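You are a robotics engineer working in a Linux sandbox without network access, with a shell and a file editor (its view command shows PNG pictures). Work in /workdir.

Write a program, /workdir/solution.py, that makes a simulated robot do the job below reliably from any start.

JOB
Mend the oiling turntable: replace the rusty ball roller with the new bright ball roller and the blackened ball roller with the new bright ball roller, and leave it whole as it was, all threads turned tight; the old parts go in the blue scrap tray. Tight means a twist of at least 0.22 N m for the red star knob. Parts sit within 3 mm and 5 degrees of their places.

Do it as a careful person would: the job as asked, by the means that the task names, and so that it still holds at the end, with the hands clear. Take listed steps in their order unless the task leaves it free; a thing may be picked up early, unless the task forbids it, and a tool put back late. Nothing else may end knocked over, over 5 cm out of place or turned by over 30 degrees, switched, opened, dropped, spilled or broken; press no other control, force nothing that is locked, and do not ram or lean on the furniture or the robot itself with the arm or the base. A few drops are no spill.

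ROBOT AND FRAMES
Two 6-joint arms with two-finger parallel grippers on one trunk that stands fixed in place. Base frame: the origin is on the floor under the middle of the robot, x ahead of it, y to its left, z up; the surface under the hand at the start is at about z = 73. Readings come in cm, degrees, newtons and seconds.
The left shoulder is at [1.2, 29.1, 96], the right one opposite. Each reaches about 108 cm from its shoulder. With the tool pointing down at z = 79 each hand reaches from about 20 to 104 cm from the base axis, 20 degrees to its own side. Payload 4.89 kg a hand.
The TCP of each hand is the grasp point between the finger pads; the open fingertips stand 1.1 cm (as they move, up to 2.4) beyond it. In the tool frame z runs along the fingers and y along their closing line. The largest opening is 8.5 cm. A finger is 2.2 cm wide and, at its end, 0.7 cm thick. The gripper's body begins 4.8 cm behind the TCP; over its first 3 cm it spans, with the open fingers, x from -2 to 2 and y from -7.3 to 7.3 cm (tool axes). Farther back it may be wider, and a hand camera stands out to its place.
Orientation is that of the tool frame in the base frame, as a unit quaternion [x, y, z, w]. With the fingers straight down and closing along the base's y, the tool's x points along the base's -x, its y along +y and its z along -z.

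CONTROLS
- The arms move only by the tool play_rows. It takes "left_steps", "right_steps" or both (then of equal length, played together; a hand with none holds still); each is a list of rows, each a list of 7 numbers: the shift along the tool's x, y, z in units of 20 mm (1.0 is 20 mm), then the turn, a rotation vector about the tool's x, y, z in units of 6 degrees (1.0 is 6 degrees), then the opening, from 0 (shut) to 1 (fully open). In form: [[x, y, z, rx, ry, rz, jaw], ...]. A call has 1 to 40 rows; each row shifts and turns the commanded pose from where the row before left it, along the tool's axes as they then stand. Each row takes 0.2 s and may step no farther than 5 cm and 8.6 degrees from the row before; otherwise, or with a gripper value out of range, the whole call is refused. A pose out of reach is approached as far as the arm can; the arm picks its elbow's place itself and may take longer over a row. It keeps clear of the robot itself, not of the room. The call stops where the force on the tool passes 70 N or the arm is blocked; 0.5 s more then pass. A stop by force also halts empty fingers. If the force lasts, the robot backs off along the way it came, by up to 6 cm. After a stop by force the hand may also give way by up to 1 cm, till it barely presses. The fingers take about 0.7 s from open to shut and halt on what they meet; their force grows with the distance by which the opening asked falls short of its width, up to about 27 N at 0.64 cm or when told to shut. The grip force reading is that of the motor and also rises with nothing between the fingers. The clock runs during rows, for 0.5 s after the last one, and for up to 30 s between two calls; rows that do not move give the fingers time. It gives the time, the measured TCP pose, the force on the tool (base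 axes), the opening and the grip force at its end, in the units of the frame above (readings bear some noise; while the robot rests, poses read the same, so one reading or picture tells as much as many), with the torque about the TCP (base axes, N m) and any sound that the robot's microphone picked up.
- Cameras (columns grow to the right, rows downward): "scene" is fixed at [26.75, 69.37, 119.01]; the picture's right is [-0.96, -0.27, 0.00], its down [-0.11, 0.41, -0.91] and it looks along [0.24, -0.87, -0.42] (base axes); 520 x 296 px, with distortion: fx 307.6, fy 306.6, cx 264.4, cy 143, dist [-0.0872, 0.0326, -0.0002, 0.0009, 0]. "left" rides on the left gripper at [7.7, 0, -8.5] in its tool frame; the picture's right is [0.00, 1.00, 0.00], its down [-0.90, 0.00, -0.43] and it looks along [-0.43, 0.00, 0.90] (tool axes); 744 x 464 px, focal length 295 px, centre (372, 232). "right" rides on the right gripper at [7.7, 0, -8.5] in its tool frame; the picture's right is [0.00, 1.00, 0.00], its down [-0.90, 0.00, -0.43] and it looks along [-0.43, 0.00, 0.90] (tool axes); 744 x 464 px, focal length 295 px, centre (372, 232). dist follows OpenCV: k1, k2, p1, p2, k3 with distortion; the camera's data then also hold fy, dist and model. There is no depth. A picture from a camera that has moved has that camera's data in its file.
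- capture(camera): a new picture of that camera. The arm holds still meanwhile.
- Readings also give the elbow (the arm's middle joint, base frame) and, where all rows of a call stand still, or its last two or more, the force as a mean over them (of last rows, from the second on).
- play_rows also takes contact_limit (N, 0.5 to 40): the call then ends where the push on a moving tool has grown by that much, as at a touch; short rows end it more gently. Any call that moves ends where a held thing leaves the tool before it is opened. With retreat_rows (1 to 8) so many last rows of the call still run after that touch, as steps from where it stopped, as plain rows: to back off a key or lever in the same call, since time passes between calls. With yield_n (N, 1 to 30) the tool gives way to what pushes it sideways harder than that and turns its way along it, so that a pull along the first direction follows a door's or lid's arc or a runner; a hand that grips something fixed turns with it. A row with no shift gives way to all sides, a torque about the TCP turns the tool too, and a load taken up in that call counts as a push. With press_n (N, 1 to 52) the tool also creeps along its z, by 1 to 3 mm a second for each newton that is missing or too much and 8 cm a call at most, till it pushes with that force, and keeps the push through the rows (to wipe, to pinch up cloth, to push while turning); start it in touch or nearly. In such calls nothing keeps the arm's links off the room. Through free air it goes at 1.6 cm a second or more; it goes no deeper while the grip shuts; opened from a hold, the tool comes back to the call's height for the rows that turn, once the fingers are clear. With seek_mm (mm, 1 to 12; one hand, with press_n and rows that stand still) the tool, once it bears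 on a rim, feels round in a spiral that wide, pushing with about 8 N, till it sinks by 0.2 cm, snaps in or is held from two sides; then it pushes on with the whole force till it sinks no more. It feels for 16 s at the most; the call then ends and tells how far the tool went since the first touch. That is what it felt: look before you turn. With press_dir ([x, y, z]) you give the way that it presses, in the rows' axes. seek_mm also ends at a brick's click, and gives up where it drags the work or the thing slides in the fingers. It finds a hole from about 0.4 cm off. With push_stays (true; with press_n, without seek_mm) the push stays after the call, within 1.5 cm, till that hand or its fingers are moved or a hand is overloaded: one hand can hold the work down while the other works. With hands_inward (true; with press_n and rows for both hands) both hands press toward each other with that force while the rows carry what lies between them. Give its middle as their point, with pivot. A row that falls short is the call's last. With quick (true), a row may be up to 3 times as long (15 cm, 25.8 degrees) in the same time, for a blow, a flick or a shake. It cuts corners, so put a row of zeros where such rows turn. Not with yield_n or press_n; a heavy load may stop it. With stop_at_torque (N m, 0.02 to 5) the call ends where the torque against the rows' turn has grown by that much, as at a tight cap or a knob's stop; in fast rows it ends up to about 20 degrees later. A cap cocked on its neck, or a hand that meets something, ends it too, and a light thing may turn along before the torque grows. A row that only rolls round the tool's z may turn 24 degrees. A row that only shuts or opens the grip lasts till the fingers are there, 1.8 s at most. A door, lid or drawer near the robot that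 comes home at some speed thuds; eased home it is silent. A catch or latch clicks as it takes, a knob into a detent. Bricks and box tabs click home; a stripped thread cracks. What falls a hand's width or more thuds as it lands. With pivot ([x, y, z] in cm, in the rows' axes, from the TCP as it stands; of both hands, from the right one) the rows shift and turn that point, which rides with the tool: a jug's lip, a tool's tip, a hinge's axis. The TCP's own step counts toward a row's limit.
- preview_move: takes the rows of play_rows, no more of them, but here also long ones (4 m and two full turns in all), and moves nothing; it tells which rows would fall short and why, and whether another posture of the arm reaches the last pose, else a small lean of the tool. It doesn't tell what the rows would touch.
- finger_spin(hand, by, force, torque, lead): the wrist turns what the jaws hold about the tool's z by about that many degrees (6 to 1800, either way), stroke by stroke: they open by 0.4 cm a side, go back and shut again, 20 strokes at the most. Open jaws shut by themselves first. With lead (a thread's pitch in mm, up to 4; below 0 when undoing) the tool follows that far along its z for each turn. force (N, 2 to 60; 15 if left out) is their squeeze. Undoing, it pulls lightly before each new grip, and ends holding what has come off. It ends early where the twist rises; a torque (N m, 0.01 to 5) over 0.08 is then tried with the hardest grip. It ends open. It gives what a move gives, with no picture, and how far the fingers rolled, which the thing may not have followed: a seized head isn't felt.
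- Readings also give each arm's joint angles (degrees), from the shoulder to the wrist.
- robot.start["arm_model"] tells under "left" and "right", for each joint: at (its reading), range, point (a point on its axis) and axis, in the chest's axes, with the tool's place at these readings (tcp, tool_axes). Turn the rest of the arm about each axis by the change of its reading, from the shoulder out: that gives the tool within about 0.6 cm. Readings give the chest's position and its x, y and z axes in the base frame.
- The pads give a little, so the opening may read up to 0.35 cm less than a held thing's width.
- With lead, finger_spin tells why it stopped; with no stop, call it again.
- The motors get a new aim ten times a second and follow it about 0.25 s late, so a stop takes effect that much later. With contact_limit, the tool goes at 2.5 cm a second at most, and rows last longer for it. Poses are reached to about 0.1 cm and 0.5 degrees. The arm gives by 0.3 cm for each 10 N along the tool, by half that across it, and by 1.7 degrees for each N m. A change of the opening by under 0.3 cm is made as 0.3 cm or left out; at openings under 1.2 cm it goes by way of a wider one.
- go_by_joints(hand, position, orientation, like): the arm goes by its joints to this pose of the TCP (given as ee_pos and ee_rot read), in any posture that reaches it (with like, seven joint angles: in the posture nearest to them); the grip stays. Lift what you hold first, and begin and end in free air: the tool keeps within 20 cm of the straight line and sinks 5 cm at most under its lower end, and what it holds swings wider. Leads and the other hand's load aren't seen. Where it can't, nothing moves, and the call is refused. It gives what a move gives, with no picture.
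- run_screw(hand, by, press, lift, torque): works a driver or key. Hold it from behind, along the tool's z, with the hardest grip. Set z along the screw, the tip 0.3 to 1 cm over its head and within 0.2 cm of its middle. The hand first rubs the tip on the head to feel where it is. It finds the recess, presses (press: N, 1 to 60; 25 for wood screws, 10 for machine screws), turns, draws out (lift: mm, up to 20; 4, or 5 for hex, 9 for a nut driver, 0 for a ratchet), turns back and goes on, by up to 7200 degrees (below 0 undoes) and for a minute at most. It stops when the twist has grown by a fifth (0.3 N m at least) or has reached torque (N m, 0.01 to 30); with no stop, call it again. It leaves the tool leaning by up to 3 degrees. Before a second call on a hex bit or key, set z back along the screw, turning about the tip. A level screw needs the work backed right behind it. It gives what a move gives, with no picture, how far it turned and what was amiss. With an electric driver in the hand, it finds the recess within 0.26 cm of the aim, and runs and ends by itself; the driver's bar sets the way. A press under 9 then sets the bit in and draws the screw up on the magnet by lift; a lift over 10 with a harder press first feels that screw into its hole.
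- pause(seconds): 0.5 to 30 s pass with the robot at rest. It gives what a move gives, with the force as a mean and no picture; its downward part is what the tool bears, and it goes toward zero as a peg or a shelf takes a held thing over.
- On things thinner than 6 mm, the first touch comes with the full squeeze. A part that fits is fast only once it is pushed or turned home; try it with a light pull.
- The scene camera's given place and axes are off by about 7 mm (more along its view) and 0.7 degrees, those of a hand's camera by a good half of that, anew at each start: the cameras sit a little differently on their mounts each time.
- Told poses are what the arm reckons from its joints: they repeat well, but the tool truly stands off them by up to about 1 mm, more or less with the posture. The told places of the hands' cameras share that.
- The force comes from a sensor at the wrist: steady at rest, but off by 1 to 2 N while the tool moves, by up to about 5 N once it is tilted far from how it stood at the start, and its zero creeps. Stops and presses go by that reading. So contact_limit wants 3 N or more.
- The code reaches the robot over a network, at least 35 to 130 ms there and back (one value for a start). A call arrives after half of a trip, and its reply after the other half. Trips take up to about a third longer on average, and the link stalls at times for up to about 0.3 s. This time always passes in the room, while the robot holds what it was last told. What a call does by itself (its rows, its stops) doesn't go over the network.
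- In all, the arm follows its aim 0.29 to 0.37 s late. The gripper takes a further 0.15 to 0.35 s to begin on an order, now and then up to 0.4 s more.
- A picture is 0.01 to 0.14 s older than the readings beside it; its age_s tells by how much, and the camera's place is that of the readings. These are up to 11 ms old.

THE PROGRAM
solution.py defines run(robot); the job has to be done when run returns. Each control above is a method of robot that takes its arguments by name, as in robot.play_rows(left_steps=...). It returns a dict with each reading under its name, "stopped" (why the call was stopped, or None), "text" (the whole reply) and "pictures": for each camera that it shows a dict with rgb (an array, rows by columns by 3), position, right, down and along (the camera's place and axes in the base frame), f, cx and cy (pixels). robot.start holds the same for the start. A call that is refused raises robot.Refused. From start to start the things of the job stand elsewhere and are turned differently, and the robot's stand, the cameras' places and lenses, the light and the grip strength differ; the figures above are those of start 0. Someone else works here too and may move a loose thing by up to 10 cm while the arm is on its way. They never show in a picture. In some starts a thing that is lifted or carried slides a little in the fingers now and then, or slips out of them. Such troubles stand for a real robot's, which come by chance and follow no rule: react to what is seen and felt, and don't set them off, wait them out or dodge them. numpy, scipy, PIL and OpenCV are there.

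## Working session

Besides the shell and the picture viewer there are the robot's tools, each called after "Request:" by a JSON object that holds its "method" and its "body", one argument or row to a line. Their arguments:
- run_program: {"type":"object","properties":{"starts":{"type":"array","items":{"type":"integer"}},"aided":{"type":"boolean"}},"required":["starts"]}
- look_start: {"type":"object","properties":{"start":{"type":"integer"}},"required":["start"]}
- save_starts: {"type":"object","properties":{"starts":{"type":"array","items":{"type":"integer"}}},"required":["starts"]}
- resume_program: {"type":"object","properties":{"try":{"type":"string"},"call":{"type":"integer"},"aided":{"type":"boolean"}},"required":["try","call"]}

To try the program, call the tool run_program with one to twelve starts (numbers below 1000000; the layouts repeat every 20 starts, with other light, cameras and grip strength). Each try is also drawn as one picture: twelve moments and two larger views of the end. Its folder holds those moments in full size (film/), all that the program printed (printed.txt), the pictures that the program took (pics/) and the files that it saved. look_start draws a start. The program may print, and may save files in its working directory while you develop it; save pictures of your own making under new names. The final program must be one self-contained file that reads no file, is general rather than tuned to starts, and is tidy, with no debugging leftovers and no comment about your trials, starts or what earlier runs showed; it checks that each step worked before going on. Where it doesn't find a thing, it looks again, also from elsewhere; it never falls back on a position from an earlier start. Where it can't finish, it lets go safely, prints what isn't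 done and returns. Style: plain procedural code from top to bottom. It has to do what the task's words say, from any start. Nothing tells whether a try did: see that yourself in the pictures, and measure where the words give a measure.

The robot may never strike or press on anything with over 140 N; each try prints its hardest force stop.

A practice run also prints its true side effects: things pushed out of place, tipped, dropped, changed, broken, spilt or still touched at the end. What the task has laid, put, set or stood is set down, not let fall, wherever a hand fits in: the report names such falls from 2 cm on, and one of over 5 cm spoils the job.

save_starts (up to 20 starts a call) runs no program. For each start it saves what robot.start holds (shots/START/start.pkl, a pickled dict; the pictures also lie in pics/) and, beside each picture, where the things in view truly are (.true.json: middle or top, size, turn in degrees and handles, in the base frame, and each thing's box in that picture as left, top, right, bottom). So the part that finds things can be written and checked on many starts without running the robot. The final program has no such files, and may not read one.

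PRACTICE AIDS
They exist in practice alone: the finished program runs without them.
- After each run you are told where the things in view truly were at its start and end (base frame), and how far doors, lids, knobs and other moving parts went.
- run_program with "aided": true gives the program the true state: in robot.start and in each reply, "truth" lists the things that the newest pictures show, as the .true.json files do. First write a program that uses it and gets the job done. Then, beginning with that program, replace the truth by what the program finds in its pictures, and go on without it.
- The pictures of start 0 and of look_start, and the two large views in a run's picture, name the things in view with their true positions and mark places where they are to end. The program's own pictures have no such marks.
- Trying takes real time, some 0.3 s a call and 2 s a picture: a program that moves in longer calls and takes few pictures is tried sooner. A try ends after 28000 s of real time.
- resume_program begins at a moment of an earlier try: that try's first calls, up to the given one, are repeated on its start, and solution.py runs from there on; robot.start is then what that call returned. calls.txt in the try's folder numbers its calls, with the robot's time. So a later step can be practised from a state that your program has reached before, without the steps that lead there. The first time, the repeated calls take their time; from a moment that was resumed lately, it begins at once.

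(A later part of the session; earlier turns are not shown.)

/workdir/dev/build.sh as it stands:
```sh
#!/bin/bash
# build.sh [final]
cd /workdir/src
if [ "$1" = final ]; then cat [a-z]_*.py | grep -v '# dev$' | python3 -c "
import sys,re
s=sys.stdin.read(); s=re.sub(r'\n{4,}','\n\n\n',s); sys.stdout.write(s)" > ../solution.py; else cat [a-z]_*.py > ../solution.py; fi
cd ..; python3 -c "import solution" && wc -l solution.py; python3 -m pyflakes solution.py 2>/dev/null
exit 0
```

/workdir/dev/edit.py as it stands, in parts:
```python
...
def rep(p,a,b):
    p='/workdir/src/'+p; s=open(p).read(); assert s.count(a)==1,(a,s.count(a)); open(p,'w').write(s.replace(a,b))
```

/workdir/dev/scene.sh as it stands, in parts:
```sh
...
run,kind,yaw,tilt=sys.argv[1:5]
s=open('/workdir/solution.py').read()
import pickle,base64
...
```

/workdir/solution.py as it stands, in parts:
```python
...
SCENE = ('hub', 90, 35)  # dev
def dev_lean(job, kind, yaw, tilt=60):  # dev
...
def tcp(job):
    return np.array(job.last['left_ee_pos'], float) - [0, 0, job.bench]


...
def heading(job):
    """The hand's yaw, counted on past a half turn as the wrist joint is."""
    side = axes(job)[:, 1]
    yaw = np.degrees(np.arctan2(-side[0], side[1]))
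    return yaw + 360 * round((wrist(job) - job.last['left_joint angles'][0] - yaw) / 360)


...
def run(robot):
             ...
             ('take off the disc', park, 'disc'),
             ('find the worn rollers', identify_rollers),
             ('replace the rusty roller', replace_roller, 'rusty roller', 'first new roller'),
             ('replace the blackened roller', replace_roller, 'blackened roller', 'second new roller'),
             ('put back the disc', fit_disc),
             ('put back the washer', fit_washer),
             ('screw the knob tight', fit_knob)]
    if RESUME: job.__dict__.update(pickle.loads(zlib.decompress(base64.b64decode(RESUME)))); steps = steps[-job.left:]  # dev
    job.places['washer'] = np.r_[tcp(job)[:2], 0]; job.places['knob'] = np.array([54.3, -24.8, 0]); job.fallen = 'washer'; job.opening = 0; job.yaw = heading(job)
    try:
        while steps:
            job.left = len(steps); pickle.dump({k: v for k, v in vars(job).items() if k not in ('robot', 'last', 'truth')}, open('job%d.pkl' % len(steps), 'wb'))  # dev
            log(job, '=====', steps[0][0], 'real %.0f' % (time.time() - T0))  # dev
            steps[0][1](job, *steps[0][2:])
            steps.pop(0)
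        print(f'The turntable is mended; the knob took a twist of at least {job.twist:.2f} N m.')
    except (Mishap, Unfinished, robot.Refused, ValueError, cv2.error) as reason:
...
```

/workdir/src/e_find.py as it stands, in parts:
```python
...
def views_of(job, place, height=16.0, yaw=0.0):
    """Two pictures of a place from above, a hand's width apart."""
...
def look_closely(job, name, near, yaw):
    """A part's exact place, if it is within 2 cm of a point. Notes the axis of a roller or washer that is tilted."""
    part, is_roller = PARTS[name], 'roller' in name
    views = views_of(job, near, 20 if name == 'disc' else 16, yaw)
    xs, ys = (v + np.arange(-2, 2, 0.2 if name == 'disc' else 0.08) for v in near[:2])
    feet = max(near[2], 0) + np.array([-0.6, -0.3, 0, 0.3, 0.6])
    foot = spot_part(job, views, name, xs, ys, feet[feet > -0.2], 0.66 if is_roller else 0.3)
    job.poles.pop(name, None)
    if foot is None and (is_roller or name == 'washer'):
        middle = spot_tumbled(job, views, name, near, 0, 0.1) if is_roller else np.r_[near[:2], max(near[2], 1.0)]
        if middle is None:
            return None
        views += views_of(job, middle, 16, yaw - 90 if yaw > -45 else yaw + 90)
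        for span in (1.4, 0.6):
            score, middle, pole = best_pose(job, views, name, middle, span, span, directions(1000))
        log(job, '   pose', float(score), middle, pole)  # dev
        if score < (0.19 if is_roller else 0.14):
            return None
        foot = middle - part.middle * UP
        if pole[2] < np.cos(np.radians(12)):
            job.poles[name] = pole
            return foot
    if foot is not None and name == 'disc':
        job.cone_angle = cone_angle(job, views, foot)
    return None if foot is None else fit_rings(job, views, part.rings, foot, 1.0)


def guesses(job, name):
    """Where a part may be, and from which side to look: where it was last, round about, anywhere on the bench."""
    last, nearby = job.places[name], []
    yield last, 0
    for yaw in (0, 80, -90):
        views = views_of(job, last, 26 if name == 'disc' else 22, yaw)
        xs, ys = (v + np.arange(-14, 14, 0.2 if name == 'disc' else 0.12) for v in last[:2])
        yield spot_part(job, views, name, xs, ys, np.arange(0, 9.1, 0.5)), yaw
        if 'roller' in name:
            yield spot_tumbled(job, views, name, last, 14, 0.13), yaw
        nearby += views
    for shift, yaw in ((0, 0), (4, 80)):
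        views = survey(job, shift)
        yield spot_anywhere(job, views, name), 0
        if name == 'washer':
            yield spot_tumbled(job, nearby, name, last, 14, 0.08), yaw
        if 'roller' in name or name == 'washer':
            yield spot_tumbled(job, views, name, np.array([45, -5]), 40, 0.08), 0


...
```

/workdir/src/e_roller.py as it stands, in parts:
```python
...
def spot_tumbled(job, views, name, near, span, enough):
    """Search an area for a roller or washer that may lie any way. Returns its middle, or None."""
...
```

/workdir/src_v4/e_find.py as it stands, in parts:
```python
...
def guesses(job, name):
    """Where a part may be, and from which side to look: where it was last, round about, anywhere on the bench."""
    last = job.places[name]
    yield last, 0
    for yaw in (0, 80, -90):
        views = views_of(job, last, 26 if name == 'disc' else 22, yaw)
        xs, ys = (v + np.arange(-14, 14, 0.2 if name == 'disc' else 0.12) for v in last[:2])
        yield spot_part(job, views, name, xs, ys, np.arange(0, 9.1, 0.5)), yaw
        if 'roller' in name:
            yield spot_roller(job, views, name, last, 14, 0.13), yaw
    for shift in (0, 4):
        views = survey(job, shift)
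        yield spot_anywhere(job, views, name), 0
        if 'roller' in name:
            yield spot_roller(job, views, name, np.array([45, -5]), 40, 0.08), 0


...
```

```bash
cd /workdir && cp -r src src_v5 && python3 - <<'E'
exec(open('dev/edit.py').read())
rep('e_find.py',"""        views += views_of(job, middle, 16, yaw - 90 if yaw > -45 else yaw + 90)
""","""        for other in [yaw - 90 if yaw > -45 else yaw + 90] if is_roller else sorted({0, 80, -90} - {yaw}):
            views += views_of(job, middle, 16, other)
""")
rep('e_find.py',"(0.19 if is_roller else 0.14)","(0.19 if is_roller else 0.12)")
rep('e_find.py',"for shift, yaw in ((0, 0), (4, 80)):","for shift in (0, 4):")
rep('e_find.py',"yield spot_tumbled(job, nearby, name, last, 14, 0.08), yaw","yield spot_tumbled(job, nearby, name, last, 14, 0.08), 0")
E
cat src/e_roller.py src/f_handle.py
```

```text
# ---------------------------------------------------------------- a roller or the washer in any attitude

def directions(count):
    """Unit vectors spread evenly over the sphere."""
    up, around = np.linspace(-1, 1, count), 2.39996 * np.arange(count)
    return np.c_[np.sqrt(1 - up ** 2) * np.cos(around), np.sqrt(1 - up ** 2) * np.sin(around), up]


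def outlines(name, poles, eye):
    """For each direction of a part's axis, the short strokes that outline it for an eye in this direction.

    Returns their middles, counted from the middle of its flange or rim, and their extents (zero where hidden).
    """
    pole = poles[:, None]
    side = np.cross(pole, eye) + 1e-9
    lean, facing = np.linalg.norm(side, axis=2, keepdims=True), pole @ eye[:, None]
    side, front = side / lean, np.cross(side / lean, pole)
    angles = np.linspace(0, 2 * np.pi, 40, endpoint=False)[:, None]
    cos, sin = np.cos(angles), np.sin(angles)
    points, strokes = [], []
    if name == 'washer':
        rings = [(1.68, 0.4, (sin > 0) | (facing > 0)), (1.68, 0.0, (sin > 0) | (facing < 0)),
                 (0.457, 0.4, facing > 0.15), (0.457, 0.0, facing < -0.15)]
    else:
        cap = facing + 0.33 * lean * sin
        rings = [(0.71, 2.45, cap > 0.15), (1.4, 2.22, (sin > 0) | (cap > 0)),
                 (1.4, 1.2, (sin > 0) | (facing < 0) & ((abs(cos) > 0.79) | (lean < 0.25))),
                 (1.1, 0.0, (facing < 0) | (lean * sin > 0.25 * facing))]
        heights = np.arange(0.1, 2.2, 0.2)[:, None]
        for sign in (-1, 1):
            points.append(heights * pole + sign * np.where(heights > 1.2, 1.4, 1.1) * side)
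            strokes.append(((heights > 1.2) | ((1.2 - heights) * lean > 0.87 * facing)) * 0.3 * pole)
    if 'new' in name:
        arc, crown = np.linspace(-0.9, 0.9, 9)[:, None], np.cross(eye, side)
        points.append(1.95 * pole + 0.85 * (np.cos(arc) * crown + np.sin(arc) * side))
        seen = (lean * np.cos(arc) > 0.59) & (facing > -0.3)
        strokes.append(seen * 0.38 * (np.cos(arc) * side - np.sin(arc) * crown))
    for radius, height, seen in rings:
        points.append(height * pole + radius * (cos * side + sin * front))
        strokes.append(seen * radius * angles[1] * (cos * front - sin * side))
    return np.concatenate(points, 1) - PARTS[name].middle * pole, np.concatenate(strokes, 1)


def sharp_edges(job, view, xs, ys, height):
    """For each of twelve directions, how much a sharp edge running that way stands out at each place on a level."""
    cell = xs[1] - xs[0]
    level = np.log(np.maximum(sample(view.image, project(job, view, plane(xs, ys, height))), 0) + 20)
    level -= cv2.GaussianBlur(level, (0, 0), 0.15 / cell)
    gx, gy = cv2.Sobel(level, -1, 0, 1), cv2.Sobel(level, -1, 1, 0)
    across = np.dstack([((gy * np.cos(way) - gx * np.sin(way)) ** 2).sum(2) for way in np.arange(12) * np.pi / 12])
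    strength = np.float32(across / (across + (4.8 * cell) ** 2))
    return cv2.GaussianBlur(strength, (0, 0), 0.04 / cell) - cv2.GaussianBlur(strength, (0, 0), 0.5 / cell)


def outline_scores(job, view, name, poles, middles, cell):
    """How well the picture's edges follow a part's outline, for each axis and each of some close-lying middles."""
    centre, camera = middles.mean(0), view.position - [0, 0, job.bench]
    eye = (camera - centre) / np.linalg.norm(camera - centre)
    points, strokes = (v[..., :2] - v[..., 2:] * eye[:2] / eye[2] for v in outlines(name, poles, eye))
    lengths = np.linalg.norm(strokes, axis=2)
    weights = np.float32(lengths / np.sqrt(18 * lengths.sum(1, keepdims=True)))
    ways = np.rint(np.arctan2(strokes[..., 1], strokes[..., 0]) * 12 / np.pi).astype(int) % 12
    spots = (camera + (middles - camera) * (centre[2] - camera[2]) / (middles[:, 2:] - camera[2]))[:, :2]
    spot_cells = np.rint((spots - spots.min(0)) / cell).astype(int)
    pad = int(abs(points).max() / cell) + 4
    xs, ys = (low + cell * np.arange(-pad, count + pad + 1) for low, count in zip(spots.min(0), spot_cells.max(0)))
    edges = np.moveaxis(sharp_edges(job, view, xs, ys, centre[2]), 2, 0).copy()
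    shifted = np.lib.stride_tricks.sliding_window_view(edges, spot_cells.max(0) + 1, (1, 2))
    point_cells = np.rint(points / cell + pad).astype(int).swapaxes(1, 2)
    return np.array([np.tensordot(weight[weight > 0], shifted[way, i, j][weight > 0], 1)[tuple(spot_cells.T)]
                     for weight, way, (i, j) in zip(weights, ways, point_cells)])


def likeness(job, view, name, middles):
    """How much a picture suggests a part at some places: a roller by its colour, the shiny washer by its hole."""
    if name == 'washer':
        shifts = np.vstack([np.zeros(3), circle(np.arange(12) * np.pi / 6, 0, 0.65)])
        light = [tints(sample(view.image, project(job, view, middles + shift)))[..., 0] for shift in shifts]
        return np.clip(10 * (np.min(light[1:], 0) - light[0]), 0, 2)  # half of the pictures may miss the hole
    colours = ('steel', 'soot') if 'new' in name else (PARTS[name].colour,)
    return 4 * np.mean([sum(shows(job, view, middles + shift, colour) for colour in colours)
                        for shift in circle(np.arange(8) * np.pi / 4, 0, 0.8)], 0) - 1


def best_pose(job, views, name, near, span, depth, poles):
    """The best score, middle and axis for a part within span of a point and depth of its height."""
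    part, cell = PARTS[name], 0.07 if span < 1 else 0.12
    steps = np.arange(-span, span, cell)
    heights = np.arange(max(near[2] - depth, part.middle / 2), near[2] + depth, 2.5 * cell)
    middles = np.concatenate([plane(near[0] + steps, near[1] + steps, height) for height in heights])
    views = [view for view in views if in_sight(job, view, near[None, None]).all()]
    if len(views) < 2:
        return 0.0, near, UP
    trust = np.clip(np.mean([likeness(job, view, name, middles) for view in views], 0), 0, 1).ravel()
    middles = middles.reshape(-1, 3)
    floor = map_value(job.ground, middles)
    over = middles[:, 2] - floor
    trust *= over > 0.2 * part.middle
    for place in others(job, name) + ([job.stud, job.places['knob']] if name == 'washer' else []):
        trust *= np.linalg.norm(middles[:, :2] - place[:2], axis=1) > 2.0
    if trust.max() < 0.5:
        return 0.0, near, UP
    if name == 'washer':
        poles, profile, leaning = poles[poles[:, 2] > 0], [(1.68, 0)], 0.65
    else:
        profile = [(1.1, 0), (1.4, 1.2), (1.4, 2.22), (0.4, 2.7) if 'new' in name else (0.71, 2.45)]
        leaning = np.where((floor > 1) & (poles[:, 2:] > 0.3), 0.95, 0.75)  # its foot may have caught in a hole
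    profile = np.array(profile) - [0, part.middle]
    resting = (np.c_[np.sqrt(1 - poles[:, 2] ** 2), -poles[:, 2]] @ profile.T).max(1, keepdims=True)
    trust = trust * np.where(abs(over - resting) < 0.22, 1.0, leaning)
    score = trust * np.mean([outline_scores(job, view, name, poles, middles, cell) for view in views], 0)
    i, j = np.unravel_index(score.argmax(), score.shape)
    return score[i, j], middles[j], poles[i]


def spot_tumbled(job, views, name, near, span, enough):
    """Search an area for a roller or washer that may lie any way. Returns its middle, or None."""
    shifts = 5.0 * np.arange(-(span // 5), span // 5 + 1)
    tiles = plane(near[0] + shifts, near[1] + shifts, 2.9).reshape(-1, 3)
    if job.places['disc'][2] > 3:
        tiles = np.vstack([tiles, tiles[np.linalg.norm((tiles - job.stud)[:, :2], axis=1) < 13] + 4.8 * UP])
    rough = [best_pose(job, views, name, tile, 2.6, 2.1, directions(250)) for tile in tiles]
    fine = [best_pose(job, views, name, middle, 0.7, 0.7, directions(1000))
            for _, middle, _ in sorted(rough, key=lambda found: -found[0])[:4]]
    log(job, '   rough', [(round(float(a), 2), b.round(1).tolist()) for a, b, c in fine])  # dev
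    score, middle, _ = max(fine, key=lambda found: found[0])
    return middle if score > enough else None

# ---------------------------------------------------------------- taking and placing parts

def hold(job, name, foot):
    """Note how a part that stands upright at this place lies in the hand."""
    job.held = SimpleNamespace(name=name, offset=axes(job).T @ (foot - tcp(job)), pitch=job.pitch, upright=True)
    check_hold(job, just_gripped=True)


def close_on(job, name):
    set_opening(job, 0)
    log(job, 'closed', name, feel(job))  # dev
    if gap(job) < 1 and name in job.poles:
        job.empty_spots.append(tcp(job))
    if abs(gap(job) - PARTS[name].width) > 0.45:
        raise Mishap(f'the fingers did not close on the {name}')
    job.empty_spots, job.fallen = [], None


def hand_for(job, foot):
    """Where the TCP has to be for the held part to stand at this place."""
    return foot - hand_axes(job.yaw, job.pitch) @ job.held.offset


def take(job, name):
    """Grip a part that has just been found, with a last look from right above it."""
    part, foot = PARTS[name], job.places[name]
    turn_to(job, *choose_attitude(job, name, foot + part.grip * UP, np.zeros(3), all_round((0, 12, -12)))[1:])
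    job.opening = part.width + 1.6
    go(job, np.r_[foot[:2], CLEAR])
    job.blocked_yaws.append(job.yaw)
    if lower(job, foot + (part.grip + (5.5 if name == 'disc' else 3.5)) * UP, 4, 0.5) > 0.5:
        raise Mishap(f'the hand met something above the {name}')
    foot = job.places[name] = measure(job, [look(job)], part.rings, foot)
    settle(job, foot + (part.grip + 1.6) * UP, 0.09)
    if name == 'washer' and foot[2] < SEAT['washer'] - 0.5:
        touching = foot + fingertip(job.opening) * UP
        if lower(job, touching - 0.5 * UP, 3, 0.15) > 0.75:
            raise Mishap('a finger came down on the washer')
        foot[2] = tcp(job)[2] - fingertip(gap(job))
        log(job, 'touched', float(foot[2]), feel(job))  # dev
        go(job, foot + (fingertip(part.width) + 0.05) * UP)
        log(job, 'ready', feel(job))  # dev
    elif lower(job, foot + part.grip * UP, 5) > 0.4:
        raise Mishap(f'a finger met something beside the {name}')
    close_on(job, name)
    job.blocked_yaws.pop()
    hold(job, name, foot)


def check_hold(job, just_gripped=False):
    """See how the part lies in the fingers. One that seems to have moved toward the camera's side has slid down."""
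    name, part = job.held.name, PARTS[job.held.name]
    view = look(job)
    if not job.held.upright:
        return view
    expected = in_hand(job, view, job.held.offset)
    foot = best_rings(job, [view], part.rings, expected, 1.2, 0.12 if name == 'disc' else 0.06)[0]
    foot = fit_rings(job, [view], part.rings, foot)
    fixed = foot  # dev
    aside = (foot - expected) @ view.axes[:, 0]
    if aside > 0.08 and not just_gripped:
        sight = foot + [0, 0, part.rings[-1][1]] - in_hand(job, view, view.on_hand)
        foot = fit_rings(job, [view], part.rings, foot - sight * aside / (sight @ view.axes[:, 0]))
    job.held.offset = job.held.offset + view.axes.T @ (foot - expected)
    log(job, 'HOLD', name, 'fixed', view.axes.T @ (fixed - expected), 'offset', job.held.offset, true_offset(job, view), 'SLID' if aside > 0.08 and not just_gripped else '')  # dev
    return view


def let_go(job):
    name = job.held.name
    job.places[name] = tcp(job) + axes(job) @ job.held.offset
    set_opening(job, PARTS[name].width + 1.4)
    log(job, 'let go', name, job.places[name], feel(job))  # dev


def carry_to(job, foot, liked=None):
    """Carry the held part over a place and turn the hand so that it has room there."""
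    carry(job, foot)
    attitudes = all_round([job.held.pitch], job.yaw if liked is None else liked)
    if job.held.name != 'disc':
        turn_to(job, *choose_attitude(job, job.held.name, foot, job.held.offset, attitudes)[1:])
    go(job, np.r_[hand_for(job, foot)[:2], tcp(job)[2]])


def nudges(step):
    """Small shifts to try, nearest first, when a part does not go down."""
    yield np.zeros(3)
    yield from circle(np.radians(180 + 60 * np.arange(6)), 0, step)
    yield from circle(np.radians(180 + 108 * np.arange(10)), 0, 2 * step)


def set_down(job, foot):
    """Lower the held part until it stands, and let go of it. A spot that proves to be taken is marked on the map.

    The disc, whose rim may catch on a neighbour in a tight gap, is first tried a little to each side.
    """
    name = job.held.name
    shifts, slow_below, stands_below = (nudges(0.35), 3.0, 0.9) if name == 'disc' else ([np.zeros(3)], 2.0, 1.5)
    for shift in shifts:
        goal = hand_for(job, foot) + shift
        if shift.any():
            go(job, np.r_[goal[:2], tcp(job)[2]])
        lower(job, goal + slow_below * UP, 5, 0.5)
        high = lower(job, goal - UP, 3, 0.3) - 1
        if high > 0.8:
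            high = lower(job, goal - UP, 6, 0.3) - 1
        log(job, 'set down', name, shift, float(high), feel(job))  # dev
        if high < stands_below:
            return let_go(job)
        go(job, tcp(job) + 0.6 * UP)
    job.heights[distances(foot) < 2.5] = np.ceil(high)
    raise Mishap(f'the {name} met something on its way down')


def put_aside(job):
    """Stand what the hand holds on a free spot, and open the hand."""
    if job.held:
        spot = free_spot(job, job.held.name, PARTS[job.held.name].radius + 4)
        carry_to(job, spot)
        set_down(job, spot)
    elif job.opening == 0:
        set_opening(job, min(gap(job) + 1.5, FULL_GAP))
    rise(job)


def take_fallen(job, name):
    """Grip a part that lies or leans across its rim or, where there is no room for that, a roller by its ends.

    Returns the hand's yaw from the part's axis. A half turn, with the camera over its top, is the best.
    """
    part, pole = PARTS[name], job.poles[name]
    middle = job.places[name] + part.middle * UP
    toward, depth = np.degrees(np.arctan2(pole[1], pole[0])), fingertip(part.width) - 0.6
    lying_roller = 'roller' in name and abs(pole[2]) < 0.37
    dislikes = {180: 0.0, 0: 0.3, 90: 0.55, 270: 0.55} if lying_roller else {180: 0.0, 0: 0.2}
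    attitudes = [((toward + turn + 215) % 360 - 215, 0.0, dislike) for turn, dislike in dislikes.items()]
    on_its_head = pole[2] < -0.97
    _, yaw, _ = choose_attitude(job, name, middle, depth * UP, all_round([0.0]) if on_its_head else attitudes, 0.9)
    turn = 180 if on_its_head else round(yaw - toward) % 360
    goal = middle + depth * UP - 0.3 * pole * (turn % 180 == 90)
    if name == 'washer':
        goal[:2] += 0.6 * pole[:2]  # clear of what it leans on
    turn_to(job, yaw)
    job.opening = part.width + 1.6
    job.blocked_yaws.append(yaw)
    go(job, np.r_[goal[:2], CLEAR])
    if lower(job, goal + 2.5 * UP, 4, 0.5) > 0.4 or lower(job, goal, 3, 0.3) > 0.45:
        raise Mishap(f'a finger met something beside the {name}')
    close_on(job, name)
    job.blocked_yaws.pop()
    offset = axes(job).T @ (middle - HANG * UP - tcp(job))
    job.held = SimpleNamespace(name=name, offset=offset, pitch=0.0, upright=False)
    return turn


def stand_up(job, name):
    """Set a fallen part right by leaning the hand over, or else lay it so that the next grip can.

    The washer needs little leaning: on open ground it settles flat by itself.
    """
    tilt = np.degrees(np.arccos(job.poles[name][2]))
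    turn = take_fallen(job, name)
    upright = {0: tilt, 180: -tilt}.get(turn, 90.0)
    if name == 'washer':
        job.held.pitch = np.clip(upright, -20, 20)
    elif PITCH_RANGE[0] - 42 < upright < PITCH_RANGE[1] + 25:
        job.held.pitch = np.clip(upright, *PITCH_RANGE)
    elif turn % 180 == 0:
        job.held.pitch = np.clip(upright - 90 * np.sign(upright), *PITCH_RANGE)
    job.held.offset -= HANG * (UP + UP @ hand_axes(0, job.held.pitch))
    roomy = bare_round(job, name)[::4, ::4] > 5
    if not roomy.any():
        raise Unfinished(f'there is no room on the bench for the {name}')
    spots = np.pad(CELLS[::4, ::4][roomy], ((0, 0), (0, 1)))
    attitudes = all_round([job.held.pitch], (turn + 10) % 360 - 180)
    spot, yaw, pitch = choose_attitude(job, name, spots, job.held.offset, attitudes, 3.0)
    carry(job, spot)
    turn_to(job, yaw, pitch)
    go(job, np.r_[hand_for(job, spot)[:2], tcp(job)[2]])
    set_down(job, spot)


def bring(job, name, is_there, put, pick_up=take):
    """Move a part until a look shows that it is where it belongs. One that fell there is set down afresh."""
    job.blocked_yaws = []
    for _ in range(16):
        try:
            put_aside(job)
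            if is_there(find(job, name)) and (job.fallen != name or len(job.blocked_yaws) > 1):
                return
            if name in job.poles and ('new' in name or name == 'washer'):
                stand_up(job, name)
            else:
                pick_up(job, name)
                put()
        except Mishap as mishap:
            print(f'Trying again: {mishap}.')
            log(job, 'MISHAP', mishap, feel(job))  # dev
    raise Unfinished(f'the {name} could not be brought to its place')


def fit_onto(job, seat, rim, step, deep, pushes=()):
    """Lower the held part into its seat. It first has to pass a rim this much higher, and counts as in below deep."""
    for nudge in nudges(step):
        goal = hand_for(job, seat) + nudge
        settle(job, goal + [0, 0, rim + 0.4])
        high = lower(job, goal - [0, 0, 0.3], 3.5, 0.15) - 0.3
        log(job, 'fit', job.held.name, 'nudge', nudge, 'high', float(high), feel(job))  # dev
        for push in pushes:
            if 0.15 < high < rim + 0.1:
                play(job, [np.zeros(6)] * 5, press_n=push, press_dir=[*map(float, -UP @ axes(job))])
                high = tcp(job)[2] - goal[2]
                log(job, 'pushed', push, 'high', float(high), feel(job))  # dev
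        if high < deep:
            return
        go(job, tcp(job) + [0, 0, 0.5])
    raise Mishap(f'the {job.held.name} does not go onto its seat')
```

```bash
cd /workdir && cat src/g_steps.py src/z_run.py
```

```text
# ---------------------------------------------------------------- the knob's thread

def regrip_knob(job, height, wrist_angle):
    """Open, wind the wrist back, and grip the knob again where the camera sees it."""
    part = PARTS['knob']
    set_opening(job, part.width + 1.4)
    roll(job, wrist(job) - wrist_angle)
    job.stud = measure(job, [look(job)], part.rings, job.stud + [0, 0, height]) * [1, 1, 0]
    settle(job, job.stud + [0, 0, height + part.grip], 0.1)
    close_on(job, 'knob')


def knob_is_caught(job):
    """Pull lightly: a knob that is on its thread keeps the hand from rising."""
    here = tcp(job)
    move(job, here + 1.2 * UP, 0.07, contact_limit=3)
    log(job, 'pull', float(tcp(job)[2] - here[2]), feel(job))  # dev
    return tcp(job)[2] < here[2] + 0.25


def unscrew(job, name):
    """Take the knob, turning it off the stud if it is on it."""
    foot = job.places[name]
    if np.linalg.norm((foot - job.stud)[:2]) > 0.6 or foot[2] < SEAT[name] - 0.5:
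        return take(job, name)
    height = foot[2] if foot[2] > SEAT[name] + 0.2 else SEAT[name]
    job.opening = PARTS[name].width + 1.4
    go(job, np.r_[job.stud[:2], CLEAR])
    lower(job, job.stud + [0, 0, height + PARTS[name].grip], 5)
    regrip_knob(job, height, -165)
    if height == SEAT[name]:
        play(job, [[0, 0, 0, 0, 0, -1]] * 8, press_n=8)  # the push keeps the base from turning along
        log(job, 'broke', feel(job))  # dev
    for _ in range(14):
        if not knob_is_caught(job):
            return hold(job, name, job.stud + [0, 0, tcp(job)[2] - PARTS[name].grip])
        if wrist(job) > 0:
            regrip_knob(job, height, -165)
        before = wrist(job)
        roll(job, before - 165, THREAD * (before - 165) / 360, stop_at_torque=0.2)
        log(job, 'undone', feel(job))  # dev
        height = min(height + THREAD * (wrist(job) - before) / 360, STUD_TOP)
    raise Unfinished('the knob does not come off')


def start_thread(job):
    """Set the held knob on the stud and turn it under a light push until it has caught."""
    for nudge in nudges(0.1):
        rise(job, STUD_TOP + 1.2 + PARTS['knob'].grip)
        turn_to(job, heading(job) + 160 - wrist(job), job.held.pitch)
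        go(job, tcp(job))
        check_hold(job)
        goal = hand_for(job, job.stud + [0, 0, STUD_TOP]) + nudge
        settle(job, goal + [0, 0, 0.4])
        lower(job, goal - [0, 0, 0.6], 3, 0.1)
        log(job, 'knob on', feel(job))  # dev
        roll(job, 320, press_n=4, pivot=[*map(float, job.held.offset)])
        log(job, 'knob turned', feel(job))  # dev
        height = tcp(job)[2] - job.held.offset[2]
        if knob_is_caught(job):
            job.held = None
            return height
    raise Mishap('the knob does not catch its thread')


def wind(job, rows, step, twist):
    """Turn the knob clockwise, pushing down so that the base stays put. Returns whether it came to bear this twist."""
    play(job, [[0, 0, 0, 0, 0, step / 6]] * rows, press_n=8, stop_at_torque=twist)
    log(job, 'wind', twist, feel(job))  # dev
    return 'torque' in (job.last['stopped'] or '')


def run_down(job, height):
    """Turn the knob down, stroke by stroke, until it meets the washer."""
    for _ in range(14):
        regrip_knob(job, height, 160)
        if wind(job, 40, 8, 0.11) and height < SEAT['knob'] + 0.35:
            return
        height = max(height - THREAD * (160 - wrist(job)) / 360, SEAT['knob'])
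    raise Unfinished('the knob does not run down its thread')


def tighten(job):
    """Twist the seated knob slowly, until a fresh grip meets the full twist almost at once."""
    twist, met = 1.35 * TIGHT, False
    for attempt in range(10):
        regrip_knob(job, SEAT['knob'], 60 + 25 * (attempt % 3))
        play(job, [np.zeros(6)] * 4, press_n=8, push_stays=True)
        before, met_before = wrist(job), met
        met = wind(job, 20, 1.5, twist)
        if met and met_before and before - wrist(job) < 12:
            job.twist = twist
            break
        if not met and attempt > 1:
            twist = max(twist - 0.02, 1.1 * TIGHT)
    set_opening(job, PARTS['knob'].width + 1.4)
    if job.twist < TIGHT:
        raise Unfinished('the knob does not come tight')


# ---------------------------------------------------------------- the steps of the job

def on_stud(job, foot, name, slack=0.25):
    return np.linalg.norm((foot - job.stud)[:2]) < 0.3 and abs(foot[2] - SEAT[name]) < slack


def park(job, name, pick_up=take):
    """Stand a part of the turntable on the bench, keeping the best spot free for the disc."""
    def is_there(foot):
        clear = name == 'disc' or np.linalg.norm((foot - disc_spot)[:2]) > 13
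        return clear and foot[2] < 0.3 and np.linalg.norm((foot - job.stud)[:2]) > 10 + PARTS[name].radius - 1

    def put():
        spot = free_spot(job, name, 12) if name == 'disc' else free_spot(job, name, 7.5, disc_spot)
        if name != 'disc':
            carry(job, tcp(job))
            turn_to(job, 0, job.held.pitch)
        carry_to(job, spot)
        check_hold(job)
        set_down(job, spot)

    disc_spot = free_spot(job, 'disc', 12)
    bring(job, name, is_there, put, pick_up)


def identify_rollers(job):
    for _ in range(3):
        colours = read_base(job)
        if colours.count('rust') == 1 and colours.count('soot') == 1:
            job.sound = [k for k, colour in enumerate(colours) if colour not in ('rust', 'soot')]
            job.worn = {'rusty roller': colours.index('rust'), 'blackened roller': colours.index('soot')}
            job.places.update({name: pockets(job)[k] for name, k in job.worn.items()})
            return
        job.stud = job.stud + [0.5, 0.5, 0]
    raise Unfinished('the worn rollers could not be told from the sound ones')


def scrap(job, name):
    """Stand a worn roller in the tray."""
    def is_there(foot):
        return foot[2] < 1.0 and (tray_offsets(job, foot) < [6, 4.5]).all()

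    def pick_up(job, name):
        find_tray(job)
        if name in job.poles:
            take_fallen(job, name)
        else:
            take(job, name)

    def put():
        spots = [np.r_[job.tray.middle + side * job.tray.axes[:, 0], 0.4] for side in (2.2, -2.2, 3.9, -3.9)]
        inside = [foot for other, foot in job.places.items() if other != name and is_there(foot)]
        spot = max(spots, key=lambda spot: min([4.0] + [np.linalg.norm((spot - foot)[:2]) for foot in inside]))
        carry_to(job, spot)
        view = check_hold(job)
        floor = np.stack([circle(np.linspace(0, 6.2, 30), spot, radius) for radius in (0.7, 1.6, 2.4)])
        seen = in_sight(job, view, floor)
        blue = shows(job, view, floor, 'blue')[seen]
        log(job, 'tray floor', int(seen.sum()), float(blue.mean()))  # dev
        if blue.mean() < 0.6:
            raise Mishap('the tray is not where it was')
        set_down(job, spot)

    bring(job, name, is_there, put, pick_up)


def fit_roller(job, name, number):
    """Stand a new roller in the pocket with this number."""
    def is_there(foot):
        off = foot - pockets(job)[number]
        return name not in job.poles and np.linalg.norm(off[:2]) < 0.35 and abs(off[2]) < 0.3

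    def put():
        carry_to(job, pockets(job)[number])
        go(job, hand_for(job, pockets(job)[number] + [0, 0, 6]))
        seat = measure(job, [check_hold(job)], POCKET_RINGS, pockets(job)[number])
        fit_onto(job, seat, 1.2, 0.15, 0.6, (8, 14))
        let_go(job)

    read_base(job)
    bring(job, name, is_there, put)


def replace_roller(job, worn, new):
    scrap(job, worn)
    fit_roller(job, new, job.worn[worn])


def bush_in_disc(job, view):
    """The place of the bush's foot in the held disc, and how far it has been pushed up."""
    hanging = in_hand(job, view, job.held.offset) - [0, 0, 1.65]
    foot, score = best_rings(job, [view], BUSH_RINGS, hanging, 0.2, 0.04, hanging[2] + np.arange(-0.2, 2.2, 0.1))
    log(job, 'bush', foot - hanging, float(score), true(job, 'bush'))  # dev
    if score < 0.2:
        raise Unfinished('the bush is not in the disc')
    if foot[2] - hanging[2] > 0.25:
        return foot, foot[2] - hanging[2]
    return measure(job, [view], BUSH_RINGS, hanging, 0.4), 0.0


def thread_disc(job):
    """Lower the disc until its bush has taken the stud, feeling round if the bush rides up on it."""
    view = check_hold(job)
    goal = in_hand(job, view, np.zeros(3)) + job.stud + [0, 0, STUD_TOP] - bush_in_disc(job, view)[0]
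    settle(job, goal + [0, 0, 0.4], 0.05)
    threaded = goal - [0, 0, 0.7]
    lower(job, threaded, 4, 0.15)
    for radius in (0, 0.1, 0.2, 0.3):
        if radius:
            spiral = circle(np.linspace(0, 4 * np.pi, 30), threaded, np.linspace(radius - 0.1, radius, 30)[:, None])
            path = np.vstack([tcp(job), spiral, threaded])
            play(job, [np.r_[axes(job).T @ shift / 2, 0, 0, 0] for shift in np.diff(path, axis=0)], contact_limit=3)
        if bush_in_disc(job, look(job))[1] == 0:
            return
    raise Mishap('the bush does not take the stud')


def slide_disc_down(job):
    """Lower the threaded disc onto the rollers. Where the bush binds on the stud, set it straight and go on."""
    height = hand_for(job, job.stud + [0, 0, SEAT['disc']])[2]
    for force in (4, 6, 8, 10):
        high = lower(job, np.r_[tcp(job)[:2], height - 0.4], force, 0.3) - 0.4
        log(job, 'disc down', float(high), feel(job))  # dev
        if high < 0.8:
            return
        go(job, tcp(job) + 0.2 * UP)
        settle(job, tcp(job) + (job.stud - bush_in_disc(job, look(job))[0]) * [1, 1, 0])
    raise Mishap('the disc sticks above the rollers')


def fit_disc(job):
    def pick_up(job, name):
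        if job.places[name][2] < 1:
            read_base(job)
        take(job, name)

    def put():
        carry(job, job.stud)
        turn_to(job, job.yaw + (job.first_cone_angle - job.cone_angle + 60) % 120 - 60, job.held.pitch)
        go(job, tcp(job))
        thread_disc(job)
        slide_disc_down(job)
        let_go(job)

    if not any(read_base(job) == ['steel'] * 5 for _ in range(2)):
        raise Unfinished('the base does not hold five bright rollers')
    bring(job, 'disc', lambda foot: on_stud(job, foot, 'disc'), put, pick_up)


def fit_washer(job):
    def put():
        carry_to(job, job.stud + [0, 0, SEAT['washer']], 0)
        go(job, hand_for(job, job.stud + [0, 0, STUD_TOP + 4.5]))
        job.stud = measure(job, [check_hold(job)], BUSH_RINGS, job.stud + [0, 0, SEAT['bush']]) * [1, 1, 0]
        fit_onto(job, job.stud + [0, 0, SEAT['washer']], STUD_TOP - SEAT['washer'], 0.12, 0.8)
        let_go(job)

    bring(job, 'washer', lambda foot: on_stud(job, foot, 'washer'), put)


def fit_knob(job):
    def put():
        carry_to(job, job.stud + [0, 0, STUD_TOP], 0)
        go(job, hand_for(job, job.stud + [0, 0, STUD_TOP + 4.5]))
        washer = measure(job, [check_hold(job)], PARTS['washer'].rings, job.stud + [0, 0, SEAT['washer']])
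        job.stud = washer * [1, 1, 0]
        run_down(job, start_thread(job))
        job.places['knob'] = job.stud + [0, 0, SEAT['knob']]
        tighten(job)

    bring(job, 'knob', lambda foot: job.twist >= TIGHT and on_stud(job, foot, 'knob'), put, unscrew)


def clear_hand(job):
    """Leave the hand empty and well above the bench. What finds no free spot is lowered until it rests."""
    try:
        put_aside(job)
    except (Mishap, Unfinished):
        if job.held:
            lower(job, np.r_[tcp(job)[:2], 1.0], 3, 0.3)
            let_go(job)
    move(job, np.r_[tcp(job)[:2], max(tcp(job)[2], 24)])


def run(robot):
    job = SimpleNamespace(robot=robot, last=robot.start, opening=FULL_GAP, yaw=0.0, pitch=0.0, held=None, fallen=None,
                          bench=73.0, mount=np.zeros(6), places={}, poles={}, blocked_yaws=[], empty_spots=[],
                          camera_places=[], pocket_angle=0.0, sound=[], twist=0.0)
    job.calls = 0  # dev
    steps = [('find the things of the job', get_bearings),
             ('take off the knob', park, 'knob', unscrew),
             ('take off the washer', park, 'washer'),
             ('take off the disc', park, 'disc'),
             ('find the worn rollers', identify_rollers),
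             ('replace the rusty roller', replace_roller, 'rusty roller', 'first new roller'),
             ('replace the blackened roller', replace_roller, 'blackened roller', 'second new roller'),
             ('put back the disc', fit_disc),
             ('put back the washer', fit_washer),
             ('screw the knob tight', fit_knob)]
    if RESUME: job.__dict__.update(pickle.load(open(RESUME, 'rb'))); steps = steps[-job.left:]  # dev
    if SCENE: dev_lean(job, *SCENE)  # dev
    try:
        while steps:
            job.left = len(steps); pickle.dump({k: v for k, v in vars(job).items() if k not in ('robot', 'last', 'truth')}, open('job%d.pkl' % len(steps), 'wb'))  # dev
            log(job, '=====', steps[0][0], 'real %.0f' % (time.time() - T0))  # dev
            steps[0][1](job, *steps[0][2:])
            steps.pop(0)
        print(f'The turntable is mended; the knob took a twist of at least {job.twist:.2f} N m.')
    except (Mishap, Unfinished, robot.Refused, ValueError, cv2.error) as reason:
        print(f'Stopped because {reason}. Not done: ' + '; '.join(step[0] for step in steps) + '.')
        log(job, 'GAVE UP', reason)  # dev
    try:
        clear_hand(job)
    except (Mishap, robot.Refused) as reason:
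        print(f'The hand could not be cleared because {reason}.')
    log(job, 'END real %.0f' % (time.time() - T0))  # dev
```

```bash
cd /workdir && cat src/a_head.py src/b_motion.py
```

```text
"""Mend the oiling turntable with the left hand.

Knob, washer and disc (with its bush) are parked on the bench, the two worn rollers are
exchanged, and the turntable is built up again. Lengths are in cm and angles in degrees.
A part's place is the middle of its underside, with its height counted from the bench.
"""
from types import SimpleNamespace

import cv2
import numpy as np
from scipy import ndimage
from scipy.optimize import least_squares
from scipy.spatial.transform import Rotation

UP = np.array([0, 0, 1.0])
DOWN = np.diag([-1.0, 1.0, -1.0])
CAMERA = np.array([7.7, 0.0, -8.5])  # roughly where it rides on the hand
CAMERA_AXES = np.array([[0, -0.9024, -0.4309], [1, 0, 0], [0, -0.4309, 0.9024]])
ARM_FOOT = np.array([6.0, 42.0])
FULL_GAP = 8.5
YAWS = range(-170, 101, 10)
PITCH_RANGE = (-60, 33)  # positive is toward the camera's side
CLEAR = 15.5  # the empty hand passes over everything at this height

# Places of the camera, with the hand's yaw and pitch, from which it sees the whole bench.
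SURVEY = [(40, 16, 38, 0, 5), (44, 30, 38, 0, -15), (30, 17, 35, 0, -15), (44, 0, 38, 0, -15),
          (38, -27, 36, 0, -10), (28, -18, 35, 0, 5), (33, -14, 32, -90, 0), (33, -42, 32, 90, 0)]

# Colours as (brightness, red over blue, green over both) against the grey of the bench.
COLOURS = {'steel': (0.15, -0.03, 0.0), 'rust': (-0.45, 0.73, -0.1), 'soot': (-0.75, 0.16, 0.02),
           'wood': (-0.1, 0.42, 0.05), 'red': (-0.3, 1.05, -0.55), 'blue': (-0.5, -0.95, 0.03),
           'yellow': (-0.05, 1.25, 0.38), 'green': (-0.55, -0.25, 0.35)}

# rings: round edges as (radius, height); face: a band of one colour as (inner, outer radius, height);
# grip: the TCP's height over the part's underside; width: what the fingers close on;
# middle: the height of the middle of a roller's flange or the washer's rim.
ROLLER = dict(rings=[(1.4, 2.22), (0.71, 2.45)], face=(0.8, 1.3, 2.35), radius=1.4, top=2.8, grip=3.75, width=2.78,
              middle=1.71)
PARTS = {name: SimpleNamespace(**part) for name, part in {
    'knob': dict(rings=[(0.43, 2.1)], face=(0.6, 1.5, 2.1), colour='red', radius=2.1, top=2.1, grip=2.65, width=3.9),
    'washer': dict(rings=[(1.68, 0.4), (0.457, 0.4)], face=(0.6, 1.5, 0.4), colour='steel', radius=1.7, top=0.4,
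                   grip=2.2, width=3.38, middle=0.2),
    'disc': dict(rings=[(9.5, 1.14), (2.2, 2.56)], face=(3.0, 6.0, 1.2), colour='wood', radius=9.5, top=1.2,
                 grip=3.5, width=4.4),
    'rusty roller': dict(ROLLER, colour='rust'),
    'blackened roller': dict(ROLLER, colour='soot'),
    'first new roller': dict(ROLLER, colour='steel'),
    'second new roller': dict(ROLLER, colour='steel')}.items()}
BASE_RINGS = [(10.0, 2.63), (0.305, 9.2)]
POCKET_RINGS = [(1.16, 1.2)]
BUSH_RINGS = [(1.3, 5.2), (0.45, 5.2)]
CONE_STEPS = [(1.4, 4), (0.8, 7)]
POCKET_CIRCLE = 6.82
HANG = 1.71  # how far a roller or a tilted washer reaches below its middle
SEAT = {'roller': 1.5, 'bush': 2.7, 'disc': 4.3, 'washer': 7.9, 'knob': 8.3}
STUD_TOP = 9.2
THREAD = 0.125
TIGHT = 0.22

CELL = 0.4
MAP_X, MAP_Y = np.arange(12, 84, CELL), np.arange(-62, 58, CELL)
CELLS = np.stack(np.meshgrid(MAP_X, MAP_Y, indexing='ij'), -1)
LEVELS = np.r_[0:13, 14:22:2]
UNSEEN, WALL = 28.0, 80.0


class Mishap(Exception):
    """A step went wrong in a way that a new look and another try may mend."""


class Unfinished(Exception):
    """The job cannot go on."""


import time  # dev
T0 = time.time()  # dev
def log(job, *words):  # dev
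    with open('log.txt', 'a') as f:  # dev
        print('%6.1f' % job.last['clock'], '#%d' % getattr(job, 'calls', 0), *[np.round(w, 2) if isinstance(w, (float, np.ndarray)) else w for w in words], file=f)  # dev
def true(job, name):  # dev
    key = {'first new roller': 'bright', 'second new roller': 'bright', 'rusty roller': 'rusty', 'blackened roller': 'blackened'}.get(name, name)  # dev
    found = [t for t in getattr(job, 'truth', None) or [] if key in t['name'] and 'centre' in t]  # dev
    ref = job.places[name][:2] if name in job.places and name != getattr(job.held, 'name', None) else tcp(job)[:2]  # dev
    found.sort(key=lambda t: np.hypot(*(np.array(t['centre'][:2]) - ref)))  # dev
    return 'T %s y%s t%s' % (found[0]['centre'], found[0].get('yaw'), found[0].get('tilt')) if found else 'T -'  # dev
def true_offset(job, view):  # dev
    key = {'first new roller': 'bright', 'second new roller': 'bright', 'rusty roller': 'rusty', 'blackened roller': 'blackened'}.get(job.held.name, job.held.name)  # dev
    found = sorted([t for t in getattr(job, 'truth', None) or [] if key in t['name'] and 'centre' in t], key=lambda t: np.linalg.norm(np.array(t['centre']) - view.position))  # dev
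    half = {'knob': 1.05, 'washer': 0.2, 'disc': 3.5}.get(key, 1.4)  # dev
    return 'T %s t%s' % ((view.axes.T @ (np.array(found[0]['centre']) - [0, 0, half] - view.position) + view.on_hand).round(2), found[0].get('tilt')) if found else 'T -'  # dev
def feel(job):  # dev
    r = job.last  # dev
    return 'p %s F %s Tz %s gap %s gf %s J7 %s %s' % (tcp(job).round(2), r['left_force'], r['left_torque'][2], gap(job), r['left_gripper_force'], wrist(job), (r['stopped'] or '')[:70])  # dev
np.set_printoptions(suppress=True)  # dev
import pickle  # dev
RESUME = None  # dev
SCENE = None  # dev
def dev_lean(job, kind, yaw, tilt=60):  # dev
    u = np.array([np.cos(np.radians(yaw)), np.sin(np.radians(yaw)), 0])  # dev
    find(job, 'washer'); take(job, 'washer')  # dev
    c, s = np.cos(np.radians(tilt)), np.sin(np.radians(tilt))  # dev
    if kind == 'cone': support, floor = max(cones(job, job.stud), key=lambda p: p @ u) + 0.55 * u, 5.5  # dev
    if kind == 'conein': support, floor = min(cones(job, job.stud), key=lambda p: p @ u) + 0.55 * u, 5.5  # dev
    if kind == 'base': support, floor = job.stud + 9.8 * u, 0.0  # dev
    if kind == 'hub': support, floor = job.stud + 1.3 * u, 5.5  # dev
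    if kind == 'knob': support, floor = job.places['knob'] + 1.2 * u, 0.0  # dev
    if kind == 'tray':  # dev
        ax = max([s_ * job.tray.axes[:, k] * 1.0 for k in (0, 1) for s_ in (1, -1)], key=lambda a: a @ u[:2]); u = np.r_[ax, 0]; yaw = np.degrees(np.arctan2(u[1], u[0]))  # dev
        support, floor = np.r_[job.tray.middle, 0] + u * (6.5 if abs(ax @ job.tray.axes[:, 0]) > 0.5 else 5.0), 0.0  # dev
    spot = support + u * (1.68 * c + 0.15) + (floor + 1.68 * s + 0.1) * UP  # dev
    carry(job, spot); rise(job, 17); turn_to(job, yaw, -tilt); go(job, np.r_[hand_for(job, spot)[:2], tcp(job)[2]], 2.0)  # dev
    log(job, 'LEAN', kind, spot, lower(job, hand_for(job, spot) - 0.2 * UP, 3, 0.3), feel(job))  # dev
    set_opening(job, 4.3); move(job, tcp(job) - 3 * axes(job)[:, 2], 1.0); rise(job, 20); turn_to(job, job.yaw, 0.0); move(job, tcp(job))  # dev
    job.places['washer'] = np.r_[spot[:2] + [3, -2], 0]; job.fallen = 'washer'  # dev
DROPS = {}  # dev
def dev_drop(job, goal, height):  # dev
    name = job.held.name  # dev
    if hasattr(job.held, 'dropped') or not DROPS.get(name) or not job.held.upright: return  # dev
    job.held.dropped = True  # dev
    if not DROPS[name].pop(0): return  # dev
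    if not hasattr(job, 'rng'): job.rng = np.random.default_rng(int(abs(job.mount[0]) * 1e6))  # dev
    u = job.rng.random(6)  # dev
    if 'new' in name or name == 'washer': go(job, np.r_[tcp(job)[:2], tcp(job)[2] + min(4 + 4 * u[0], height - tcp(job)[2])], 1.5)  # dev
    else: rise(job, height); go(job, np.r_[goal[:2], tcp(job)[2]], 2.0)  # dev
    tilted = Rotation.from_rotvec(np.radians(1 + 8 * u[2]) * np.sign(u[3] - 0.5) * axes(job)[:, 1]).as_matrix() @ axes(job)  # dev
    rows = line_rows(tcp(job), axes(job), tcp(job), tilted, 1.5) + [np.zeros(6)]  # dev
    log(job, 'DROPPING', name, u[:4], feel(job))  # dev
    job.last = job.robot.play_rows(left_steps=with_jaw(rows, 0) + with_jaw([np.zeros(6)] * 3, PARTS[name].width + 0.6)); job.calls += 1  # dev
    move(job, tcp(job) + [0, 0, 1])  # dev

# ---------------------------------------------------------------- moving the hand

def hand_axes(yaw, pitch=0.0):
    return Rotation.from_euler('ZY', [yaw, -pitch], degrees=True).as_matrix() @ DOWN


def tcp(job):
    return np.array(job.last['left_ee_pos'], float) - [0, 0, job.bench]


def axes(job):
    return Rotation.from_quat(job.last['left_ee_rot']).as_matrix()


def gap(job):
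    return job.last['left_finger_gap']


def wrist(job):
    return job.last['left_joint angles'][-1]


def heading(job):
    """The hand's yaw, counted on past a half turn as the wrist joint is."""
    side = axes(job)[:, 1]
    yaw = np.degrees(np.arctan2(-side[0], side[1]))
    return yaw + 360 * round((wrist(job) - job.last['left_joint angles'][0] - yaw) / 360)


def fingertip(opening):
    """How far the fingertips stand beyond the TCP."""
    return 1.08 + 5.7 * (np.sqrt(1 - (opening / 11.4 - 0.087) ** 2) - 0.753)


def with_jaw(rows, opening):
    return [[*map(float, row), float(opening / FULL_GAP)] for row in rows]


def play(job, rows, **options):
    """Play rows at the present opening. Returns whether they were stopped; notices a lost part."""
    for first in range(0, len(rows), 40):
        job.last = job.robot.play_rows(left_steps=with_jaw(rows[first:first + 40], job.opening), **options)
        job.calls += 1  # dev
        if 'microphone' in job.last['text'] or 'sound' in job.last['text']: log(job, 'SOUND', [l for l in job.last['text'].split('\n') if 'microphone' in l or 'sound' in l])  # dev
        if job.last['stopped'] and 'as was asked' not in job.last['stopped'] and 'amount asked' not in job.last['stopped']: log(job, 'STOP', job.last['stopped'], feel(job))  # dev
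        if job.held and (gap(job) < PARTS[job.held.name].width - 1.0 or 'left the tool' in (job.last['stopped'] or '')):
            job.fallen, job.held = job.held.name, None
            job.places[job.fallen] = np.r_[tcp(job)[:2], 0]
            raise Mishap(f'the {job.fallen} left the fingers')
        if job.last['stopped']:
            return True
    return False


def line_rows(start, start_axes, goal, goal_axes, step, swing=8):
    turn = Rotation.from_matrix(start_axes.T @ goal_axes).as_rotvec()
    count = int(np.ceil(max(1, np.linalg.norm(goal - start) / step, np.degrees(np.linalg.norm(turn)) / swing)))
    shift = start_axes.T @ (goal - start) / count / 2
    return [np.r_[Rotation.from_rotvec(-turn * i / count).apply(shift), np.degrees(turn) / count / 6]
            for i in range(count)]


def move(job, goal, step=4.0, **options):
    """Take the TCP along a straight line into the aimed attitude. Returns whether it arrived."""
    goal = np.array(goal, float)
    rows = line_rows(tcp(job), axes(job), goal, hand_axes(job.yaw, job.pitch), step)
    if np.linalg.norm(rows[-1][:3]) > 0.5 and not options:
        rows.append(np.zeros(6))
    return not play(job, rows, **options) and np.linalg.norm(tcp(job) - goal) < 0.6


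def go(job, goal, step=4.0):
    """Get to a place or raise. A held part is lowered only so fast that a touch stops it."""
    sinking = job.held and goal[2] < tcp(job)[2] - 0.5
    if (sinking or not move(job, goal, step)) and not move(job, goal, 0.5, contact_limit=5):
        log(job, 'SHORT', np.array(goal), job.last['text'].replace('\n', ' | ')[:900])  # dev
        raise Mishap('the hand did not get where it was sent')


def settle(job, goal, within=0.06):
    """Correct the hand's place until it is right to a fraction of a millimetre."""
    for _ in range(6):
        go(job, goal, 1.5)
        if np.linalg.norm((tcp(job) - goal)[:2]) < within:
            break


def lower(job, goal, force=4.0, step=0.4):
    """Go down gently until something is touched; returns how far above the goal that was."""
    move(job, goal, step, contact_limit=force)
    return tcp(job)[2] - goal[2]


def roll(job, by, advance=0.0, **options):
    """Turn about the fingers' axis, clockwise as seen from above."""
    count = int(np.ceil(abs(by) / 24))
    stopped = play(job, [[0, 0, advance / count / 2, 0, 0, by / count / 6]] * count, **options)
    job.yaw = heading(job)
    return stopped


def turn_to(job, yaw, pitch=0.0):
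    """Aim at a new attitude. A wide turn is made on the spot, the rest with the next move."""
    if abs(heading(job) - yaw) > 30:
        if abs(job.pitch) > 3:
            job.pitch = 0.0
            move(job, tcp(job))
        roll(job, heading(job) - yaw)
    job.yaw, job.pitch = yaw, pitch


def rise(job, height=CLEAR):
    """Go straight up. An empty hand that falls short at the end of the arm's reach is drawn in as well."""
    goal = np.r_[tcp(job)[:2], height]
    if tcp(job)[2] >= height - 0.3:
        return
    if job.held:
        go(job, goal, 1.5)
    elif not move(job, goal, 3.0):
        inward = 0.06 if tcp(job)[2] > 12 else 0.0
        go(job, goal + inward * np.r_[ARM_FOOT - goal[:2], 0], 3.0)


def set_opening(job, opening):
    if opening > 0:
        job.held = None
    if opening != job.opening:
        job.opening = opening
        play(job, [np.zeros(6)])


def within_reach(job, goal, yaw, pitch):
    """Whether the hand can turn to this attitude where it is, go over the goal and come down on it."""
    here, level, aimed = tcp(job), hand_axes(yaw), hand_axes(yaw, pitch)
    above = np.r_[goal[:2], max(goal[2], min(here[2], CLEAR))]
    rows = line_rows(here, axes(job), here, hand_axes(heading(job)), 400, 180)
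    rows.append([0, 0, 0, 0, 0, (heading(job) - yaw) / 6])
    rows += line_rows(here, level, above, aimed, 400, 180) + line_rows(above, aimed, goal, aimed, 400, 180)
    job.calls += 1  # dev
    return 'every row is in reach' in job.robot.preview_move(left_steps=with_jaw(rows, job.opening))['text']


def park_right_hand(job):
    """Stand the idle arm upright, with its shoulder turned away from the bench."""
    here = np.array(job.last['right_ee_pos'], float)
    frame = Rotation.from_quat(job.last['right_ee_rot']).as_matrix()
    above, parked = np.array([55.0, -35.0, 125.0]), np.array([34.0, -20.0, 145.0])
    rows = line_rows(here, frame, above, frame, 4) + line_rows(above, frame, parked, frame, 4)
    job.last = job.robot.play_rows(right_steps=with_jaw(rows, FULL_GAP))
    job.calls += 1  # dev
    if np.linalg.norm(job.last['right_ee_pos'] - parked) > 5:
        raise Unfinished('the right arm did not get out of the way')
```

```bash
cd /workdir && bash dev/scene.sh 036_start231 hub 90 35 all && python3 - <<'E'
s=open('/workdir/solution.py').read()
a="    if SCENE: dev_lean(job, *SCENE)  # dev"
assert s.count(a)==1
s=s.replace(a,"    job.places['washer'] = np.r_[tcp(job)[:2], 0]; job.places['knob'] = np.array([54.3, -24.8, 0]); job.fallen = 'washer'; job.opening = 0; job.yaw = heading(job)")
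open('/workdir/solution.py','w').write(s)
E
python3 -c "import solution" && echo fine
```

```text
ok
fine
```

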